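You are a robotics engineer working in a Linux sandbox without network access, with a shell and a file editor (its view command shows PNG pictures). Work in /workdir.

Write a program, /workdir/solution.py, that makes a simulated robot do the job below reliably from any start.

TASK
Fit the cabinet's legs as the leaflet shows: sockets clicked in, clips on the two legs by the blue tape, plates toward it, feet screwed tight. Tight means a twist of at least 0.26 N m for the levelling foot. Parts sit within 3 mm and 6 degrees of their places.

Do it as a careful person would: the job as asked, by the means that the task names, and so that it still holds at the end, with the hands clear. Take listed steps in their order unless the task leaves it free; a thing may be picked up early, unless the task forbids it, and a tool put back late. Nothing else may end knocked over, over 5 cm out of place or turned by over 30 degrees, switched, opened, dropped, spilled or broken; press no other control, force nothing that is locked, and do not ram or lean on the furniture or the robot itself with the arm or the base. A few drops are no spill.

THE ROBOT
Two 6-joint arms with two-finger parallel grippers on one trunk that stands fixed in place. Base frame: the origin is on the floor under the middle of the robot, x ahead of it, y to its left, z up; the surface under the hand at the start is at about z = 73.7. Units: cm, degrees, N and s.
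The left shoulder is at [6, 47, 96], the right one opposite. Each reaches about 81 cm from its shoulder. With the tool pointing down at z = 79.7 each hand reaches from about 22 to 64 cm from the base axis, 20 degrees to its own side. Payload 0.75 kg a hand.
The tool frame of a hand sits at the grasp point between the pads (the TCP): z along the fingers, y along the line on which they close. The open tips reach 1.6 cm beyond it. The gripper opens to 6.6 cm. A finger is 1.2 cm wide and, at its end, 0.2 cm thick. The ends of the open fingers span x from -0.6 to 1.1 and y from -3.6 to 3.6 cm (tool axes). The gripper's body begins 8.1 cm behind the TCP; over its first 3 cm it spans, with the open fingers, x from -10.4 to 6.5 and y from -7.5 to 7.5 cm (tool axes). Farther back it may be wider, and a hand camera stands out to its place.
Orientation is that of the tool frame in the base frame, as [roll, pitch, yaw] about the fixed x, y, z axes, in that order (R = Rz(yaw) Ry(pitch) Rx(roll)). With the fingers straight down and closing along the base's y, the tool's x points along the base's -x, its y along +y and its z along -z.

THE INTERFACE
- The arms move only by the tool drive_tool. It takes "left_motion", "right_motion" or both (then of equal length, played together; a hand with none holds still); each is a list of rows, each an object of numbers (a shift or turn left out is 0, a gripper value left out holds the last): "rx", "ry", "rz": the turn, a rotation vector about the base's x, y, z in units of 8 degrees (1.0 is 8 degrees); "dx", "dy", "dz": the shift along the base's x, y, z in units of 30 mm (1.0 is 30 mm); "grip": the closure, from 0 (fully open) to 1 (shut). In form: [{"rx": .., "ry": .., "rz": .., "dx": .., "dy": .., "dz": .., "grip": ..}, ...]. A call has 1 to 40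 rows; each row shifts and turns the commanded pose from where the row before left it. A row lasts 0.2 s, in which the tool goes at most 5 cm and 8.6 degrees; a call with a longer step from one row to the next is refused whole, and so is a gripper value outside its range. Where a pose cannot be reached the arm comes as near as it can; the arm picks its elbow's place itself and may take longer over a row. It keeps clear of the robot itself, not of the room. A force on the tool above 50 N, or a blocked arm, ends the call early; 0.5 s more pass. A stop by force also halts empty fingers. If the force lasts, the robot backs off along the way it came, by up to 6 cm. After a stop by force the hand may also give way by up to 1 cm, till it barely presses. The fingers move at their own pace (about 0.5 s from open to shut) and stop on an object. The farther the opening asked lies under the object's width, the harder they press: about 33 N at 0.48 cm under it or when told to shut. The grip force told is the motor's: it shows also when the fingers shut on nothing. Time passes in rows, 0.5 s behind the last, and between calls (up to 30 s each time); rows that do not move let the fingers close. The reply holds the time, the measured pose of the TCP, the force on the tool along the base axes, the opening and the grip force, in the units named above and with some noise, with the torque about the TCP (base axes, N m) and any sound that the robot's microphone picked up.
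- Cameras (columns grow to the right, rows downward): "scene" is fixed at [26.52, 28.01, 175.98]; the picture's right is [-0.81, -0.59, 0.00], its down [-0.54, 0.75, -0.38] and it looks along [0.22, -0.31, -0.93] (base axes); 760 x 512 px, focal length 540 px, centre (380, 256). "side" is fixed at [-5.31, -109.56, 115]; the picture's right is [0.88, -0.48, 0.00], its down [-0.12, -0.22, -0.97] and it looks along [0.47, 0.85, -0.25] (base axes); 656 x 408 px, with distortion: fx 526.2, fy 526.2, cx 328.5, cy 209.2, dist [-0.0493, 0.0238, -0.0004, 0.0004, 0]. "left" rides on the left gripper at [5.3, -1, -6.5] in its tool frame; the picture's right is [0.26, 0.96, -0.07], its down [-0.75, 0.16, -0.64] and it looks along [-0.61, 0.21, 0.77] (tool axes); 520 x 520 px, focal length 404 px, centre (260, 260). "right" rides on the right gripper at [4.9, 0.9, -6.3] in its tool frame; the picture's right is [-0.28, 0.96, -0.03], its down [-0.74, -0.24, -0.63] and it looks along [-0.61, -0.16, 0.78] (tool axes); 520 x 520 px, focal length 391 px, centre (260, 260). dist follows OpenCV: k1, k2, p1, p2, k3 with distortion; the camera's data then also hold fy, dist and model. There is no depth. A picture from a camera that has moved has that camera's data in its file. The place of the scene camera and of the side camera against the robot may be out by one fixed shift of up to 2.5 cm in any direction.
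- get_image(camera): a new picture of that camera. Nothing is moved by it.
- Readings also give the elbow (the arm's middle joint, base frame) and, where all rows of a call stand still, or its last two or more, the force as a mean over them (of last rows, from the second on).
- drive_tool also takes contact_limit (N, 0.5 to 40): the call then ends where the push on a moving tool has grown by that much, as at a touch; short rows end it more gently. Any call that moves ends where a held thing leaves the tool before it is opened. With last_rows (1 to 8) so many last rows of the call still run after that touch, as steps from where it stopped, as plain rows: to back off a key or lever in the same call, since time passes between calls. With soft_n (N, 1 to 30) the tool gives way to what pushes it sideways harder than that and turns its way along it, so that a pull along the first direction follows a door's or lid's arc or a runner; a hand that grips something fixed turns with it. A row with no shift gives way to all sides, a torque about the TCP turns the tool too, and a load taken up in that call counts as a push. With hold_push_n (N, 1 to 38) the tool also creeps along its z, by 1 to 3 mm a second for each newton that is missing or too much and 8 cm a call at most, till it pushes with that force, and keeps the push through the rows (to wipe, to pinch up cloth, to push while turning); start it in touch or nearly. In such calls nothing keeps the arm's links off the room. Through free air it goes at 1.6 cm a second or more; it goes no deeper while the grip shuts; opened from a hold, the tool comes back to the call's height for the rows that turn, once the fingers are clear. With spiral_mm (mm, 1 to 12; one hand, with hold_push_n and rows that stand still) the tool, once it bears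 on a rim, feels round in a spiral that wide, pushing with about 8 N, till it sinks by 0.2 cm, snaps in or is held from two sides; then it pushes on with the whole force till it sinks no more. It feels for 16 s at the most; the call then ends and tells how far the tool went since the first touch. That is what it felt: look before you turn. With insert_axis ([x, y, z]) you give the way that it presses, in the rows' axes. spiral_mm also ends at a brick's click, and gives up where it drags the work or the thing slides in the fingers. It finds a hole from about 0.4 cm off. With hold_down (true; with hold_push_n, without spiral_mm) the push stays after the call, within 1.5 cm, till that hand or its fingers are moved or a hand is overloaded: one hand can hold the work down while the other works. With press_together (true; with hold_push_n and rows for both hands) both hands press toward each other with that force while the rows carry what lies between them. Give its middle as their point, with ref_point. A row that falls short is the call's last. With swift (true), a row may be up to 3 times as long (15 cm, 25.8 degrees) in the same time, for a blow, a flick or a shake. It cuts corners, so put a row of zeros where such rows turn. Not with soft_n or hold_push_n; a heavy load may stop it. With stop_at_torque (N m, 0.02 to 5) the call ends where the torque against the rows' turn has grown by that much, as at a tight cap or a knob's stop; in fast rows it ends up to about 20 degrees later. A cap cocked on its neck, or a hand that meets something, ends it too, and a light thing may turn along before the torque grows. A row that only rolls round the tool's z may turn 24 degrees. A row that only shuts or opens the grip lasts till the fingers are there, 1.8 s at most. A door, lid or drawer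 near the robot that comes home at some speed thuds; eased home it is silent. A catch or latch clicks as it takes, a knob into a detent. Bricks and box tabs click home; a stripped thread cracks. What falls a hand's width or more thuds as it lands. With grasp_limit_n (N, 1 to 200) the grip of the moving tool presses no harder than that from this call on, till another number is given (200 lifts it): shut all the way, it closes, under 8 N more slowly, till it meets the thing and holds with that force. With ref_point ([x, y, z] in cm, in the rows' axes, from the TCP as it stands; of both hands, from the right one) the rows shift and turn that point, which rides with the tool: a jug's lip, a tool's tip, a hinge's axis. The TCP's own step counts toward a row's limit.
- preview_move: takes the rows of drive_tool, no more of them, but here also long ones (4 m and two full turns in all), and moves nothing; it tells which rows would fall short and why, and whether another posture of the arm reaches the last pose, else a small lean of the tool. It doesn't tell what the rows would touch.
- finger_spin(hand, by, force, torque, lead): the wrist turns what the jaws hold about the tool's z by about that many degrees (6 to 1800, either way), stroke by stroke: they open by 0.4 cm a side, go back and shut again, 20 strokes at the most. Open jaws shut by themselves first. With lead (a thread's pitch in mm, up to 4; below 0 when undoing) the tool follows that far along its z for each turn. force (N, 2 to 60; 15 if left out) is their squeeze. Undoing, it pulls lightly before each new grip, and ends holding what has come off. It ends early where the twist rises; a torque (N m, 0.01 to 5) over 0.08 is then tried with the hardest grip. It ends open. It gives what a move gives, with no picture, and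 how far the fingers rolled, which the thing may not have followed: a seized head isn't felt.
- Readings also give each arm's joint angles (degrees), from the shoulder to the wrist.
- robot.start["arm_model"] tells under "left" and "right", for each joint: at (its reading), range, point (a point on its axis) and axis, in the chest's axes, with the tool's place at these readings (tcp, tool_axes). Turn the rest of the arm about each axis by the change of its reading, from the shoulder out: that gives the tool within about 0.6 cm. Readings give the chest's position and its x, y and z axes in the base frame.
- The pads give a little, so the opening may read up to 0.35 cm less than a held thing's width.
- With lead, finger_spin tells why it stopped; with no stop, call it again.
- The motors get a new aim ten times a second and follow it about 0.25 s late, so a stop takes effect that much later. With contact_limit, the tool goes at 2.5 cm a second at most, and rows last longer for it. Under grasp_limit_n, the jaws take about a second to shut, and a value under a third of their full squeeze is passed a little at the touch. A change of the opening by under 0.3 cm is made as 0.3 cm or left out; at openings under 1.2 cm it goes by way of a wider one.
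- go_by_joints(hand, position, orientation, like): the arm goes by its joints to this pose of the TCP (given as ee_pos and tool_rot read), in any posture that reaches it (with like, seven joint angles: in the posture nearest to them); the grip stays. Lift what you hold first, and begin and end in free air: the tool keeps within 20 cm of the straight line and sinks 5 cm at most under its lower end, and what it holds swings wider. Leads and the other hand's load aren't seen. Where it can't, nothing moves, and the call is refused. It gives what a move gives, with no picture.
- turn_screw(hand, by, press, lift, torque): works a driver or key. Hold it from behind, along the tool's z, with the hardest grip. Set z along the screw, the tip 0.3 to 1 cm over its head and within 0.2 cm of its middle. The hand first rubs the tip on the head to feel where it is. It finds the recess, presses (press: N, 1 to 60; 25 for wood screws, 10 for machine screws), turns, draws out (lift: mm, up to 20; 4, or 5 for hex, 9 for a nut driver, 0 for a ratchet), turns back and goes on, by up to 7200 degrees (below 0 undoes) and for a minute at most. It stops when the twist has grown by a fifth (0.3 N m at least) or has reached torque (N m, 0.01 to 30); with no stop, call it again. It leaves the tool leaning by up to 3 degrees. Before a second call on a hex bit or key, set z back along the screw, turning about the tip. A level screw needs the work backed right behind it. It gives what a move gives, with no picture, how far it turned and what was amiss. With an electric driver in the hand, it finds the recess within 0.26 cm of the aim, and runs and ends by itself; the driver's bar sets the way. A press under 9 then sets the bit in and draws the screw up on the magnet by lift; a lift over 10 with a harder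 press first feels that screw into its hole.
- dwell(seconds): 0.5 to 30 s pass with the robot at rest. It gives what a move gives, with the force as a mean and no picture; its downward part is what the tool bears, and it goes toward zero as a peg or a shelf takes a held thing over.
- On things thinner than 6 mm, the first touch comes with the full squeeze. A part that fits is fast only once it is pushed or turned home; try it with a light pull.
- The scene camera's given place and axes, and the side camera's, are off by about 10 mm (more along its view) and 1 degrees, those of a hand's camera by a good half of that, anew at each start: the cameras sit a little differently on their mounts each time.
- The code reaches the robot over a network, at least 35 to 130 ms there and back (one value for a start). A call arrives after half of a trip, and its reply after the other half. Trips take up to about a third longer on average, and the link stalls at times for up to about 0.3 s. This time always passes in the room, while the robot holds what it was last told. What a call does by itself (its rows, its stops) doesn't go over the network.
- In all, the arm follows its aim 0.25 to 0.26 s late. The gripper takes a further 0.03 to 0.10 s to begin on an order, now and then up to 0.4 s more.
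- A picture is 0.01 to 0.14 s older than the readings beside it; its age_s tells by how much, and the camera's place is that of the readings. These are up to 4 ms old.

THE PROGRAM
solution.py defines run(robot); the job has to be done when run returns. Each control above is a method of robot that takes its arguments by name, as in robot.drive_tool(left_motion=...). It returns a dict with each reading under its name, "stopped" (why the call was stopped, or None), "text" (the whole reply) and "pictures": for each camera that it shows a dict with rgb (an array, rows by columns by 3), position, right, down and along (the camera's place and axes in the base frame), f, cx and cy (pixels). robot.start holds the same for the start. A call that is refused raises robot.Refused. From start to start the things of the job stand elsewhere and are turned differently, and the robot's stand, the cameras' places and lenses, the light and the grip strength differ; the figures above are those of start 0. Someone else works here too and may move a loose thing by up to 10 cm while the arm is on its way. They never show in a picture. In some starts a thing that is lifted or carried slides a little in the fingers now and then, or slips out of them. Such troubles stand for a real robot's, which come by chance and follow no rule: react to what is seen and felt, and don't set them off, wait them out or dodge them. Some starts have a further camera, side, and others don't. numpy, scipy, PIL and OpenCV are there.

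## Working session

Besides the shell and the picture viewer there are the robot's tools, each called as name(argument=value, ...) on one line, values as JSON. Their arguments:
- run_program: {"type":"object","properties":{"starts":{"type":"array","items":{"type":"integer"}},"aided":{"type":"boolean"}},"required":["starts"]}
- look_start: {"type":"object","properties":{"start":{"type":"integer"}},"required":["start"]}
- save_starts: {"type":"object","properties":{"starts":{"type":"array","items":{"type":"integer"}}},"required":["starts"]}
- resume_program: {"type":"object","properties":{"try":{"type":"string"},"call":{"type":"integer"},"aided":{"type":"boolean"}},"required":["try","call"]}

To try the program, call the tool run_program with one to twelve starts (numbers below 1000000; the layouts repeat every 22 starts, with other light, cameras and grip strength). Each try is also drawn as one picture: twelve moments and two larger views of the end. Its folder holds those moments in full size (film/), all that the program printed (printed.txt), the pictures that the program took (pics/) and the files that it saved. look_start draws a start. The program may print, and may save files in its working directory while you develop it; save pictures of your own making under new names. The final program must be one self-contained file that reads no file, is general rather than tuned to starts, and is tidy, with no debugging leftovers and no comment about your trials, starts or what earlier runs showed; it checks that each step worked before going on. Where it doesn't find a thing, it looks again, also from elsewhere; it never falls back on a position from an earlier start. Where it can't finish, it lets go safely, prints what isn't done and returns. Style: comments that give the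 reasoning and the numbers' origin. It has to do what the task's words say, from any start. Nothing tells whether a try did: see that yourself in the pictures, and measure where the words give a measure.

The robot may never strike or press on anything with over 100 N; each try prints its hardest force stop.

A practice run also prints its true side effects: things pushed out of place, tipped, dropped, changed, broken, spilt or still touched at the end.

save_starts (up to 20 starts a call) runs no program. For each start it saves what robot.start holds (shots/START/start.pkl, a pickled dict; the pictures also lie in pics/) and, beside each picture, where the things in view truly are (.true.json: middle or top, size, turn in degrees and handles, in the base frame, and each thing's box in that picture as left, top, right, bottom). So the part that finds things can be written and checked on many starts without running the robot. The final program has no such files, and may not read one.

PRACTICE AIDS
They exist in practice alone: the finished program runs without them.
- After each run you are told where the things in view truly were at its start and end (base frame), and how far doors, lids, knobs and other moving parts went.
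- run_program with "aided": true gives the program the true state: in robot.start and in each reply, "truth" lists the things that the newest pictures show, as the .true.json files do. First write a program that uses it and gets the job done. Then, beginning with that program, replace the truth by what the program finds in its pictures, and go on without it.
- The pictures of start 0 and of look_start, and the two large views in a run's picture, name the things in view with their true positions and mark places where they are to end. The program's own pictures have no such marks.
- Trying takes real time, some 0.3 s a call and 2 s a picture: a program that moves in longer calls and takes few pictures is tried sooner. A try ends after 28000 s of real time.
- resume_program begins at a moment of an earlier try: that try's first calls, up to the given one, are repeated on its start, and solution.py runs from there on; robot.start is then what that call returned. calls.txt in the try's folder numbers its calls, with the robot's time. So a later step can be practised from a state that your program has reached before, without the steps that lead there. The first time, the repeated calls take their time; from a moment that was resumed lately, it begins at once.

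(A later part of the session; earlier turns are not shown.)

run_program(starts=[524,525,526,527,528,529,530,531,532,533,534,535])

```text
start 524: the program ran to its end; ended at 1807 s after 1002 calls; force stops 0; side effects: none; picture: runs/060_start524/film.png
truly, at the start (base frame, cm): cabinet floor panel middle [55.5, 1.9, 74.4], turned -96.0 degrees; cabinet leg middle [43.2, -24.1, 78.7], turned 80.0 degrees; kick board clip middle [44.4, 42.3, 74.4], turned -95.0 degrees; cabinet leg middle [51.5, -25.6, 78.7], turned -6.0 degrees; kick board clip middle [44.3, 31.2, 74.4], turned -86.0 degrees; cabinet leg middle [59.9, -27.0, 78.7], turned 175.0 degrees; cabinet leg middle [68.2, -28.5, 78.7], turned 80.0 degrees; leg socket middle [59.6, 42.8, 76.1], turned 82.0 degrees; levelling foot middle [41.7, -32.4, 75.6], turned -162.0 degrees; leg socket middle [58.2, 33.7, 76.1], turned 82.0 degrees; levelling foot middle [50.1, -33.8, 75.6], turned 116.0 degrees; leg socket middle [68.7, 41.5, 76.1], turned 79.0 degrees; levelling foot middle [58.4, -35.3, 75.6], turned -47.0 degrees; leg socket middle [67.3, 32.4, 76.1], turned 82.0 degrees; levelling foot middle [66.8, -36.8, 75.6], turned 161.0 degrees; leg block middle [55.0, -30.5, 74.6], turned -100.0 degrees
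truly, at the end (base frame, cm): cabinet floor panel middle [55.2, 1.9, 74.4], turned -92.0 degrees; cabinet leg middle [63.9, -12.1, 81.0], turned 88.0 degrees; kick board clip middle [45.2, -11.5, 79.0], turned -90.0 degrees; cabinet leg middle [45.6, -11.6, 81.0], turned -2.0 degrees; kick board clip middle [46.1, 16.2, 79.0], turned -91.0 degrees; cabinet leg middle [46.5, 16.1, 81.0], turned 178.0 degrees; cabinet leg middle [64.8, 15.4, 81.0], turned 178.0 degrees; leg socket middle [64.8, 15.5, 76.1], turned 88.0 degrees; levelling foot middle [63.9, -12.1, 85.7], turned -159.0 degrees; leg socket middle [46.4, 16.1, 76.1], turned 88.0 degrees; levelling foot middle [45.6, -11.6, 85.7], turned 134.0 degrees; leg socket middle [64.0, -12.2, 76.1], turned 88.0 degrees; levelling foot middle [46.5, 16.1, 85.7], turned -12.0 degrees; leg socket middle [45.6, -11.6, 76.1], turned 88.0 degrees; levelling foot middle [64.8, 15.4, 85.7], turned -150.0 degrees
All legs are fitted.

start 525: the program ran to its end; ended at 1835 s after 1027 calls; force stops 0; side effects: none; picture: runs/060_start525/film.png
truly, at the start (base frame, cm): cabinet floor panel middle [53.3, 12.2, 74.9], turned -97.0 degrees; cabinet leg middle [40.3, -24.9, 79.0], turned -74.0 degrees; kick board clip middle [36.2, 47.9, 74.9], turned -76.0 degrees; cabinet leg middle [48.4, -22.9, 79.0], turned 104.0 degrees; kick board clip middle [37.1, 37.1, 74.9], turned -82.0 degrees; cabinet leg middle [56.5, -20.9, 79.0], turned 11.0 degrees; cabinet leg middle [64.6, -18.9, 79.0], turned 101.0 degrees; leg socket middle [45.2, 52.2, 76.5], turned 112.0 degrees; levelling foot middle [42.2, -32.9, 76.1], turned -167.0 degrees; leg socket middle [48.7, 43.8, 76.5], turned 110.0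 degrees; levelling foot middle [50.3, -30.9, 76.1], turned 94.0 degrees; leg socket middle [53.6, 55.6, 76.5], turned 112.0 degrees; levelling foot middle [58.4, -28.9, 76.1], turned -124.0 degrees; leg socket middle [57.0, 47.3, 76.5], turned 112.0 degrees; levelling foot middle [66.5, -26.9, 76.1], turned 159.0 degrees
truly, at the end (base frame, cm): cabinet floor panel middle [53.8, 11.9, 74.9], turned -90.0 degrees; cabinet leg middle [62.8, -1.7, 81.3], turned -90.0 degrees; kick board clip middle [44.5, 25.5, 79.4], turned -87.0 degrees; cabinet leg middle [44.8, -1.7, 81.4], turned 90.0 degrees; kick board clip middle [44.3, -1.7, 79.4], turned -88.0 degrees; cabinet leg middle [44.8, 25.5, 81.3], turned 90.0 degrees; cabinet leg middle [62.8, 25.4, 81.3], turned 90.0 degrees; leg socket middle [62.8, 25.5, 76.5], turned 90.0 degrees; levelling foot middle [44.8, 25.5, 85.9], turned 153.0 degrees; leg socket middle [44.7, -1.7, 76.5], turned 90.0 degrees; levelling foot middle [62.8, -1.7, 85.9], turned 33.0 degrees; leg socket middle [62.8, -1.7, 76.5], turned 90.0 degrees; levelling foot middle [44.8, -1.7, 86.0], turned -162.0 degrees; leg socket middle [44.8, 25.5, 76.5], turned 90.0 degrees; levelling foot middle [62.8, 25.4, 85.9], turned 138.0 degrees; socket block middle [51.1, 49.7, 74.9], turned -67.0 degrees
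front right clip: the panel isn't where it was
All legs are fitted.

start 526: the program ran to its end; ended at 1767 s after 1010 calls; force stops 0; side effects: none; picture: runs/060_start526/film.png
truly, at the start (base frame, cm): cabinet floor panel middle [55.8, 5.8, 74.5], turned -126.0 degrees; cabinet leg middle [45.6, -30.3, 78.4], turned 78.0 degrees; kick board clip middle [44.5, 36.5, 74.5], turned -95.0 degrees; cabinet leg middle [53.3, -32.2, 78.4], turned -18.0 degrees; kick board clip middle [45.7, 29.4, 74.5], turned -110.0 degrees; cabinet leg middle [60.9, -34.1, 78.4], turned -103.0 degrees; cabinet leg middle [68.6, -36.0, 78.4], turned 76.0 degrees; leg socket middle [65.5, 42.4, 76.0], turned -130.0 degrees; levelling foot middle [43.7, -37.9, 75.6], turned -134.0 degrees; leg socket middle [60.0, 35.8, 76.0], turned -130.0 degrees; levelling foot middle [51.4, -39.8, 75.6], turned -83.0 degrees; leg socket middle [72.1, 36.9, 76.0], turned -130.0 degrees; levelling foot middle [59.0, -41.7, 75.6], turned -142.0 degrees; leg socket middle [66.5, 30.3, 76.0], turned -130.0 degrees; levelling foot middle [66.7, -43.6, 75.6], turned 109.0 degrees; leg block middle [56.1, -37.0, 74.6], turned -104.0 degrees
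truly, at the end (base frame, cm): cabinet floor panel middle [55.7, 5.5, 74.5], turned -102.0 degrees; cabinet leg middle [61.3, -8.9, 80.6], turned 78.0 degrees; kick board clip middle [44.3, -5.2, 78.7], turned -100.0 degrees; cabinet leg middle [44.6, -5.3, 80.6], turned -12.0 degrees; kick board clip middle [49.8, 20.1, 78.7], turned -102.0 degrees; cabinet leg middle [50.1, 20.0, 80.6], turned -12.0 degrees; cabinet leg middle [66.8, 16.3, 80.6], turned 78.0 degrees; leg socket middle [66.8, 16.3, 76.0], turned -102.0 degrees; levelling foot middle [44.6, -5.3, 85.0], turned -18.0 degrees; leg socket middle [50.0, 19.9, 76.0], turned -102.0 degrees; levelling foot middle [61.3, -8.9, 85.0], turned 11.0 degrees; leg socket middle [44.6, -5.2, 76.0], turned -102.0 degrees; levelling foot middle [50.1, 20.0, 85.0], turned -26.0 degrees; leg socket middle [61.3, -8.9, 76.0], turned -102.0 degrees; levelling foot middle [66.8, 16.3, 85.0], turned -117.0 degrees; leg block middle [55.9, -37.1, 74.6], turned -104.0 degrees
All legs are fitted.

start 527: the program ran to its end; ended at 1693 s after 915 calls; force stops 0; side effects: none; picture: runs/060_start527/film.png
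truly, at the start (base frame, cm): cabinet floor panel middle [48.4, -5.0, 74.3], turned -89.0 degrees; cabinet leg middle [35.6, -30.2, 78.3], turned 83.0 degrees; kick board clip middle [42.3, 36.4, 74.3], turned -114.0 degrees; cabinet leg middle [43.5, -31.2, 78.3], turned 83.0 degrees; kick board clip middle [50.2, 26.7, 74.3], turned -102.0 degrees; cabinet leg middle [51.5, -32.1, 78.3], turned -102.0 degrees; cabinet leg middle [59.5, -33.1, 78.3], turned 83.0 degrees; leg socket middle [63.7, 31.3, 75.9], turned -101.0 degrees; levelling foot middle [34.6, -38.0, 75.5], turned 127.0 degrees; leg socket middle [62.1, 22.7, 75.9], turned -101.0 degrees; levelling foot middle [42.6, -39.0, 75.5], turned -100.0 degrees; leg socket middle [72.3, 29.6, 75.9], turned -101.0 degrees; levelling foot middle [50.5, -40.0, 75.5], turned -17.0 degrees; leg socket middle [70.7, 21.1, 75.9], turned -101.0 degrees; levelling foot middle [58.5, -41.0, 75.5], turned 92.0 degrees; leg block middle [47.0, -35.7, 74.5], turned -97.0 degrees
truly, at the end (base frame, cm): cabinet floor panel middle [47.7, -1.5, 74.3], turned -90.0 degrees; cabinet leg middle [56.3, -14.6, 80.5], turned 90.0 degrees; kick board clip middle [38.4, -14.6, 78.7], turned -91.0 degrees; cabinet leg middle [38.9, -14.6, 80.5], turned 90.0 degrees; kick board clip middle [38.5, 11.5, 78.7], turned -91.0 degrees; cabinet leg middle [39.0, 11.5, 80.5], turned -90.0 degrees; cabinet leg middle [56.4, 11.5, 80.5], turned 180.0 degrees; leg socket middle [39.0, 11.6, 75.9], turned -90.0 degrees; levelling foot middle [39.0, 11.5, 85.0], turned -148.0 degrees; leg socket middle [56.4, 11.5, 75.9], turned -90.0 degrees; levelling foot middle [38.9, -14.6, 85.0], turned -13.0 degrees; leg socket middle [39.0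, -14.6, 75.9], turned -90.0 degrees; levelling foot middle [56.3, -14.6, 85.0], turned 47.0 degrees; leg socket middle [56.3, -14.6, 75.9], turned -90.0 degrees; levelling foot middle [56.4, 11.5, 85.0], turned -167.0 degrees; leg block middle [46.9, -35.7, 74.5], turned -97.0 degrees
All legs are fitted.

start 528: the program ran to its end; ended at 1661 s after 982 calls; force stops 0; side effects: none; picture: runs/060_start528/film.png
truly, at the start (base frame, cm): cabinet floor panel middle [55.0, 3.6, 74.5], turned -70.0 degrees; cabinet leg middle [34.9, -31.0, 78.4], turned 88.0 degrees; kick board clip middle [44.6, 37.3, 74.5], turned -89.0 degrees; cabinet leg middle [42.6, -31.3, 78.4], turned 88.0 degrees; kick board clip middle [46.3, 27.2, 74.5], turned -111.0 degrees; cabinet leg middle [50.3, -31.5, 78.4], turned 88.0 degrees; cabinet leg middle [58.0, -31.8, 78.4], turned 88.0 degrees; leg socket middle [60.4, 39.2, 76.1], turned -77.0 degrees; levelling foot middle [34.6, -38.6, 75.6], turned -67.0 degrees; leg socket middle [62.3, 31.1, 76.1], turned -77.0 degrees; levelling foot middle [42.3, -38.9, 75.6], turned -47.0 degrees; leg socket middle [68.5, 41.1, 76.1], turned -77.0 degrees; levelling foot middle [50.0, -39.1, 75.6], turned -81.0 degrees; leg socket middle [70.4, 33.0, 76.1], turned -77.0 degrees; levelling foot middle [57.7, -39.4, 75.6], turned 53.0 degrees; leg block middle [46.3, -35.3, 74.7], turned -92.0 degrees
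truly, at the end (base frame, cm): cabinet floor panel middle [54.9, 0.6, 74.5], turned -93.0 degrees; cabinet leg middle [62.5, -12.3, 80.5], turned 87.0 degrees; kick board clip middle [47.0, 13.6, 78.7], turned -94.0 degrees; cabinet leg middle [45.8, -11.4, 80.5], turned 87.0 degrees; kick board clip middle [45.4, -11.3, 78.7], turned -97.0 degrees; cabinet leg middle [47.3, 13.6, 80.5], turned 177.0 degrees; cabinet leg middle [63.9, 12.7, 80.5], turned 177.0 degrees; leg socket middle [47.3, 13.7, 76.1], turned -93.0 degrees; levelling foot middle [63.9, 12.7, 84.8], turned 137.0 degrees; leg socket middle [64.0, 12.7, 76.1], turned -93.0 degrees; levelling foot middle [47.3, 13.6, 84.8], turned 159.0 degrees; leg socket middle [45.8, -11.4, 76.1], turned -93.0 degrees; levelling foot middle [62.5, -12.3, 84.8], turned 93.0 degrees; leg socket middle [62.5, -12.4, 76.1], turned -93.0 degrees; levelling foot middle [45.8, -11.4, 84.8], turned -125.0 degrees; leg block middle [46.1, -35.3, 74.7], turned -92.0 degrees
back left foot: the fingers don't get round the foot
All legs are fitted.

start 529: the program ran to its end; ended at 1748 s after 962 calls; force stops 0; side effects: none; picture: runs/060_start529/film.png
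truly, at the start (base frame, cm): cabinet floor panel middle [53.5, -4.0, 74.0], turned -122.0 degrees; cabinet leg middle [43.3, -31.7, 77.9], turned 87.0 degrees; kick board clip middle [43.9, 37.4, 74.0], turned -76.0 degrees; cabinet leg middle [50.9, -32.1, 77.9], turned 1.0 degrees; kick board clip middle [43.9, 23.7, 74.0], turned -144.0 degrees; cabinet leg middle [58.6, -32.5, 77.9], turned 87.0 degrees; cabinet leg middle [66.3, -32.9, 77.9], turned 87.0 degrees; leg socket middle [62.3, 39.4, 75.6], turned -126.0 degrees; levelling foot middle [42.8, -39.3, 75.1], turned -41.0 degrees; leg socket middle [57.4, 32.7, 75.6], turned -126.0 degrees; levelling foot middle [50.5, -39.7, 75.1], turned -113.0 degrees; leg socket middle [69.0, 34.5, 75.6], turned -126.0 degrees; levelling foot middle [58.2, -40.1, 75.1], turned -56.0 degrees; leg socket middle [64.1, 27.8, 75.6], turned -126.0 degrees; levelling foot middle [65.8, -40.5, 75.1], turned 76.0 degrees; leg block middle [54.5, -36.2, 74.2], turned -93.0 degrees
truly, at the end (base frame, cm): cabinet floor panel middle [53.6, -1.1, 74.0], turned -98.0 degrees; cabinet leg middle [60.1, -14.7, 80.0], turned 82.0 degrees; kick board clip middle [46.7, 12.6, 78.2], turned -97.0 degrees; cabinet leg middle [43.7, -12.3, 80.0], turned -8.0 degrees; kick board clip middle [43.4, -12.2, 78.2], turned -99.0 degrees; cabinet leg middle [47.1, 12.5, 80.0], turned 82.0 degrees; cabinet leg middle [63.6, 10.1, 80.0], turned 172.0 degrees; leg socket middle [63.6, 10.1, 75.6], turned -98.0 degrees; levelling foot middle [43.7, -12.3, 84.2], turned -177.0 degrees; leg socket middle [47.2, 12.5, 75.6], turned -98.0 degrees; levelling foot middle [60.1, -14.7, 84.2], turned 86.0 degrees; leg socket middle [43.6, -12.3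, 75.6], turned -98.0 degrees; levelling foot middle [47.1, 12.5, 84.2], turned 168.0 degrees; leg socket middle [60.1, -14.7, 75.6], turned -98.0 degrees; levelling foot middle [63.6, 10.1, 84.2], turned -56.0 degrees; leg block middle [54.6, -36.2, 74.2], turned -93.0 degrees
All legs are fitted.

start 530: the program ran to its end; ended at 1592 s after 880 calls; force stops 0; side effects: none; picture: runs/060_start530/film.png
truly, at the start (base frame, cm): cabinet floor panel middle [53.3, -0.2, 74.8], turned -112.0 degrees; cabinet leg middle [31.6, -32.4, 79.0], turned -2.0 degrees; kick board clip middle [44.7, 34.8, 74.8], turned -66.0 degrees; cabinet leg middle [40.0, -32.3, 79.0], turned 91.0 degrees; kick board clip middle [38.6, 24.9, 74.8], turned -137.0 degrees; cabinet leg middle [48.4, -32.3, 79.0], turned -87.0 degrees; cabinet leg middle [56.7, -32.2, 79.0], turned 5.0 degrees; leg socket middle [57.2, 40.4, 76.4], turned -101.0 degrees; levelling foot middle [31.7, -40.7, 76.0], turned -37.0 degrees; leg socket middle [55.0, 31.6, 76.4], turned 76.0 degrees; levelling foot middle [40.1, -40.6, 76.0], turned 43.0 degrees; leg socket middle [66.0, 38.2, 76.4], turned 76.0 degrees; levelling foot middle [48.4, -40.5, 76.0], turned -151.0 degrees; leg socket middle [63.8, 29.4, 76.4], turned 76.0 degrees; levelling foot middle [56.8, -40.5, 76.0], turned -168.0 degrees; leg block middle [44.2, -36.5, 75.0], turned -89.0 degrees
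truly, at the end (base frame, cm): cabinet floor panel middle [53.4, -2.1, 74.8], turned -91.0 degrees; cabinet leg middle [62.1, -15.9, 81.3], turned -1.0 degrees; kick board clip middle [43.5, -15.5, 79.3], turned -93.0 degrees; cabinet leg middle [44.0, -15.5, 81.3], turned 89.0 degrees; kick board clip middle [44.1, 11.7, 79.3], turned -90.0 degrees; cabinet leg middle [44.6, 11.7, 81.3], turned -91.0 degrees; cabinet leg middle [62.7, 11.3, 81.3], turned 89.0 degrees; leg socket middle [62.8, 11.3, 76.4], turned -91.0 degrees; levelling foot middle [44.6, 11.7, 85.9], turned 52.0 degrees; leg socket middle [44.6, 11.7, 76.4], turned 89.0 degrees; levelling foot middle [44.0, -15.5, 85.9], turned 128.0 degrees; leg socket middle [44.0, -15.6, 76.4], turned 89.0 degrees; levelling foot middle [62.7, 11.3, 85.9], turned -45.0 degrees; leg socket middle [62.1, -16.0, 76.4], turned 89.0 degrees; levelling foot middle [62.1, -15.9, 85.9], turned -90.0 degrees; leg block middle [44.2, -36.6, 75.0], turned -89.0 degrees
All legs are fitted.

start 531: the program ran to its end; ended at 1638 s after 930 calls; force stops 0; side effects: none; picture: runs/060_start531/film.png
truly, at the start (base frame, cm): cabinet floor panel middle [53.7, 11.2, 75.7], turned -83.0 degrees; cabinet leg middle [42.7, -16.8, 79.5], turned 74.0 degrees; kick board clip middle [42.5, 54.6, 75.7], turned -74.0 degrees; cabinet leg middle [50.0, -19.0, 79.5], turned -18.0 degrees; kick board clip middle [42.2, 38.9, 75.7], turned -156.0 degrees; cabinet leg middle [57.4, -21.1, 79.5], turned -111.0 degrees; cabinet leg middle [64.8, -23.2, 79.5], turned -110.0 degrees; leg socket middle [55.1, 47.7, 77.2], turned -66.0 degrees; levelling foot middle [40.6, -24.1, 76.8], turned -145.0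 degrees; leg socket middle [58.4, 40.1, 77.2], turned -66.0 degrees; levelling foot middle [47.9, -26.2, 76.8], turned -30.0 degrees; leg socket middle [62.7, 51.0, 77.2], turned -66.0 degrees; levelling foot middle [55.3, -28.4, 76.8], turned -93.0 degrees; leg socket middle [66.0, 43.4, 77.2], turned -66.0 degrees; levelling foot middle [62.6, -30.5, 76.8], turned -152.0 degrees; leg block middle [52.6, -23.8, 75.9], turned -106.0 degrees
truly, at the end (base frame, cm): cabinet floor panel middle [52.9, 7.7, 75.7], turned -103.0 degrees; cabinet leg middle [58.1, -6.3, 81.6], turned 77.0 degrees; kick board clip middle [47.1, 21.7, 79.8], turned -104.0 degrees; cabinet leg middle [41.9, -2.6, 81.6], turned -14.0 degrees; kick board clip middle [41.5, -2.5, 79.8], turned -103.0 degrees; cabinet leg middle [47.6, 21.7, 81.6], turned -103.0 degrees; cabinet leg middle [63.8, 18.0, 81.6], turned -13.0 degrees; leg socket middle [63.8, 18.0, 77.2], turned -103.0 degrees; levelling foot middle [58.1, -6.3, 85.9], turned -50.0 degrees; leg socket middle [47.6, 21.7, 77.2], turned -103.0 degrees; levelling foot middle [41.9, -2.6, 85.9], turned 77.0 degrees; leg socket middle [58.1, -6.4, 77.2], turned -103.0 degrees; levelling foot middle [47.6, 21.7, 85.9], turned 17.0 degrees; leg socket middle [42.0, -2.6, 77.2], turned -103.0 degrees; levelling foot middle [63.8, 18.0, 85.9], turned -20.0 degrees
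All legs are fitted.

start 532: the program ran to its end; ended at 1641 s after 891 calls; force stops 0; side effects: none; picture: runs/060_start532/film.png
truly, at the start (base frame, cm): cabinet floor panel middle [55.0, 1.0, 74.5], turned -94.0 degrees; cabinet leg middle [39.4, -27.6, 78.8], turned 177.0 degrees; kick board clip middle [44.2, 40.4, 74.5], turned -95.0 degrees; cabinet leg middle [48.0, -27.5, 78.8], turned -88.0 degrees; kick board clip middle [49.0, 28.1, 74.5], turned -91.0 degrees; cabinet leg middle [56.6, -27.5, 78.8], turned 90.0 degrees; cabinet leg middle [65.2, -27.4, 78.8], turned 178.0 degrees; leg socket middle [60.3, 38.6, 76.2], turned 84.0 degrees; levelling foot middle [39.5, -36.1, 75.7], turned 54.0 degrees; leg socket middle [59.4, 29.3, 76.2], turned 84.0 degrees; levelling foot middle [48.1, -36.0, 75.7], turned 160.0 degrees; leg socket middle [69.5, 37.6, 76.2], turned 84.0 degrees; levelling foot middle [56.6, -35.9, 75.7], turned -134.0 degrees; leg socket middle [68.6, 28.4, 76.2], turned 84.0 degrees; levelling foot middle [65.2, -35.9, 75.7], turned 154.0 degrees; leg block middle [52.3, -31.8, 74.7], turned -90.0 degrees
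truly, at the end (base frame, cm): cabinet floor panel middle [54.8, 0.8, 74.5], turned -94.0 degrees; cabinet leg middle [63.1, -13.7, 81.2], turned 176.0 degrees; kick board clip middle [45.9, 15.3, 79.1], turned -92.0 degrees; cabinet leg middle [44.5, -12.5, 81.2], turned -94.0 degrees; kick board clip middle [44.0, -12.4, 79.1], turned -95.0 degrees; cabinet leg middle [46.4, 15.4, 81.2], turned 176.0 degrees; cabinet leg middle [65.0, 14.1, 81.2], turned 176.0 degrees; leg socket middle [65.0, 14.1, 76.2], turned 86.0 degrees; levelling foot middle [44.5, -12.5, 85.9], turned 97.0 degrees; leg socket middle [46.5, 15.4, 76.2], turned 86.0 degrees; levelling foot middle [46.4, 15.4, 85.9], turned -143.0 degrees; leg socket middle [63.1, -13.8, 76.2], turned 86.0 degrees; levelling foot middle [63.1, -13.7, 85.9], turned -98.0 degrees; leg socket middle [44.6, -12.5, 76.2], turned 86.0 degrees; levelling foot middle [65.0, 14.1, 85.9], turned -136.0 degrees; leg block middle [52.3, -31.9, 74.7], turned -90.0 degrees
All legs are fitted.

start 533: the program ran to its end; ended at 1928 s after 1054 calls; force stops 0; side effects: none; picture: runs/060_start533/film.png
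truly, at the start (base frame, cm): cabinet floor panel middle [53.0, 11.2, 74.0], turned -110.0 degrees; cabinet leg middle [37.6, -22.7, 78.1], turned -81.0 degrees; kick board clip middle [41.3, 50.2, 74.0], turned -63.0 degrees; cabinet leg middle [45.6, -21.6, 78.1], turned 98.0 degrees; kick board clip middle [39.6, 36.9, 74.0], turned -133.0 degrees; cabinet leg middle [53.6, -20.5, 78.1], turned -169.0 degrees; cabinet leg middle [61.7, -19.4, 78.1], turned 4.0 degrees; leg socket middle [51.5, 48.8, 75.6], turned -97.0 degrees; levelling foot middle [38.7, -30.6, 75.2], turned 55.0 degrees; leg socket middle [50.4, 40.1, 75.6], turned -97.0 degrees; levelling foot middle [46.7, -29.5, 75.2], turned 7.0 degrees; leg socket middle [60.2, 47.7, 75.6], turned -97.0 degrees; levelling foot middle [54.7, -28.4, 75.2], turned -145.0 degrees; leg socket middle [59.1, 39.0, 75.6], turned -97.0 degrees; levelling foot middle [62.8, -27.3, 75.2], turned 95.0 degrees; leg block middle [50.2, -25.1, 74.2], turned -82.0 degrees
truly, at the end (base frame, cm): cabinet floor panel middle [52.4, 7.8, 74.0], turned -103.0 degrees; cabinet leg middle [58.0, -7.0, 80.3], turned -103.0 degrees; kick board clip middle [46.2, 22.5, 78.4], turned -102.0 degrees; cabinet leg middle [46.7, 22.5, 80.3], turned 167.0 degrees; kick board clip middle [40.4, -3.0, 78.4], turned -102.0 degrees; cabinet leg middle [40.8, -3.1, 80.3], turned -103.0 degrees; cabinet leg middle [63.8, 18.6, 80.3], turned 167.0 degrees; leg socket middle [40.9, -3.1, 75.6], turned -103.0 degrees; levelling foot middle [46.7, 22.5, 84.8], turned 152.0 degrees; leg socket middle [46.8, 22.5, 75.6], turned -103.0 degrees; levelling foot middle [40.8, -3.1, 84.8], turned 123.0 degrees; leg socket middle [58.0, -7.1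, 75.6], turned -103.0 degrees; levelling foot middle [58.0, -7.0, 84.8], turned -50.0 degrees; leg socket middle [63.9, 18.6, 75.6], turned -103.0 degrees; levelling foot middle [63.8, 18.6, 84.8], turned -162.0 degrees; socket block middle [55.2, 44.0, 74.0], turned -97.0 degrees
back left leg: the leg can't be made out in the fingers
back left leg: the left arm was stopped (stopped in row 1 (left hand): the held thing left the tool; the commanded pose is now the measured one)
All legs are fitted.

start 534: the program ran to its end; ended at 1844 s after 1029 calls; force stops 0; side effects: none; picture: runs/060_start534/film.png
truly, at the start (base frame, cm): cabinet floor panel middle [50.7, 6.6, 74.8], turned -89.0 degrees; cabinet leg middle [38.3, -23.8, 78.8], turned 87.0 degrees; kick board clip middle [38.3, 42.6, 74.8], turned -29.0 degrees; cabinet leg middle [46.3, -24.3, 78.8], turned 1.0 degrees; kick board clip middle [46.9, 37.9, 74.8], turned -101.0 degrees; cabinet leg middle [54.3, -24.8, 78.8], turned -98.0 degrees; cabinet leg middle [62.4, -25.3, 78.8], turned 172.0 degrees; leg socket middle [63.1, 47.8, 76.4], turned -112.0 degrees; levelling foot middle [37.8, -31.7, 75.9], turned 57.0 degrees; leg socket middle [59.8, 39.7, 76.4], turned -112.0 degrees; levelling foot middle [45.8, -32.2, 75.9], turned 96.0 degrees; leg socket middle [71.2, 44.4, 76.4], turned -112.0 degrees; levelling foot middle [53.9, -32.7, 75.9], turned 51.0 degrees; leg socket middle [67.8, 36.4, 76.4], turned -112.0 degrees; levelling foot middle [61.9, -33.2, 75.9], turned -23.0 degrees; leg block middle [50.1, -28.6, 75.0], turned -93.0 degrees
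truly, at the end (base frame, cm): cabinet floor panel middle [50.4, 3.5, 74.8], turned -99.0 degrees; cabinet leg middle [56.8, -10.8, 81.0], turned 81.0 degrees; kick board clip middle [39.2, -7.9, 79.1], turned -99.0 degrees; cabinet leg middle [39.6, -8.0, 81.0], turned -10.0 degrees; kick board clip middle [43.3, 17.9, 79.1], turned -100.0 degrees; cabinet leg middle [43.8, 17.9, 81.0], turned -10.0 degrees; cabinet leg middle [61.0, 15.1, 81.0], turned 171.0 degrees; leg socket middle [61.1, 15.1, 76.4], turned -99.0 degrees; levelling foot middle [43.8, 17.9, 85.5], turned -155.0 degrees; leg socket middle [43.8, 17.9, 76.4], turned -99.0 degrees; levelling foot middle [56.8, -10.8, 85.5], turned 169.0 degrees; leg socket middle [39.6, -8.0, 76.4], turned -99.0 degrees; levelling foot middle [39.6, -8.0, 85.5], turned 138.0 degrees; leg socket middle [56.9, -10.8, 76.4], turned -99.0 degrees; levelling foot middle [61.0, 15.1, 85.5], turned 86.0 degrees
All legs are fitted.

start 535: the program ran to its end; ended at 1637 s after 907 calls; force stops 0; side effects: none; picture: runs/060_start535/film.png
truly, at the start (base frame, cm): cabinet floor panel middle [58.1, -2.4, 74.6], turned -99.0 degrees; cabinet leg middle [42.8, -27.2, 78.9], turned 65.0 degrees; kick board clip middle [43.4, 36.0, 74.6], turned -99.0 degrees; cabinet leg middle [50.8, -30.8, 78.9], turned 154.0 degrees; kick board clip middle [42.6, 27.7, 74.6], turned -164.0 degrees; cabinet leg middle [58.7, -34.4, 78.9], turned 65.0 degrees; cabinet leg middle [66.7, -38.1, 78.9], turned -27.0 degrees; leg socket middle [60.1, 40.7, 76.3], turned 51.0 degrees; levelling foot middle [39.2, -35.0, 75.8], turned 89.0 degrees; leg socket middle [54.1, 33.3, 76.3], turned 51.0 degrees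; levelling foot middle [47.2, -38.7, 75.8], turned -3.0 degrees; leg socket middle [67.5, 34.7, 76.3], turned 51.0 degrees; levelling foot middle [55.1, -42.3, 75.8], turned 53.0 degrees; leg socket middle [61.5, 27.3, 76.3], turned 54.0 degrees; levelling foot middle [63.1, -45.9, 75.8], turned -43.0 degrees; leg block middle [52.9, -36.7, 74.8], turned -115.0 degrees
truly, at the end (base frame, cm): cabinet floor panel middle [58.2, 0.3, 74.6], turned -92.0 degrees; cabinet leg middle [48.2, -13.6, 81.4], turned 88.0 degrees; kick board clip middle [47.6, -13.5, 79.3], turned -93.0 degrees; cabinet leg middle [67.1, -14.2, 81.4], turned 178.0 degrees; kick board clip middle [48.6, 14.8, 79.3], turned -94.0 degrees; cabinet leg middle [49.1, 14.9, 81.4], turned 88.0 degrees; cabinet leg middle [68.1, 14.2, 81.4], turned -2.0 degrees; leg socket middle [68.1, 14.3, 76.3], turned 88.0 degrees; levelling foot middle [48.2, -13.6, 86.2], turned -108.0 degrees; leg socket middle [49.2, 14.9, 76.3], turned 88.0 degrees; levelling foot middle [49.1, 14.9, 86.2], turned 176.0 degrees; leg socket middle [48.2, -13.6, 76.3], turned 88.0 degrees; levelling foot middle [68.1, 14.2, 86.2], turned -138.0 degrees; leg socket middle [67.2, -14.2, 76.3], turned 88.0 degrees; levelling foot middle [67.1, -14.2, 86.2], turned 117.0 degrees; leg block middle [52.9, -36.7, 74.8], turned -115.0 degrees
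All legs are fitted.
```

```bash
cd /workdir && cmp solution.py keep/solution_060.py && echo same && python -m py_compile solution.py && echo compiles && grep -nE "open\(|pickle|truth|DEV|imwrite|\.save\(" solution.py | head; wc -l solution.py
```

```text
same
compiles
2322 solution.py
```

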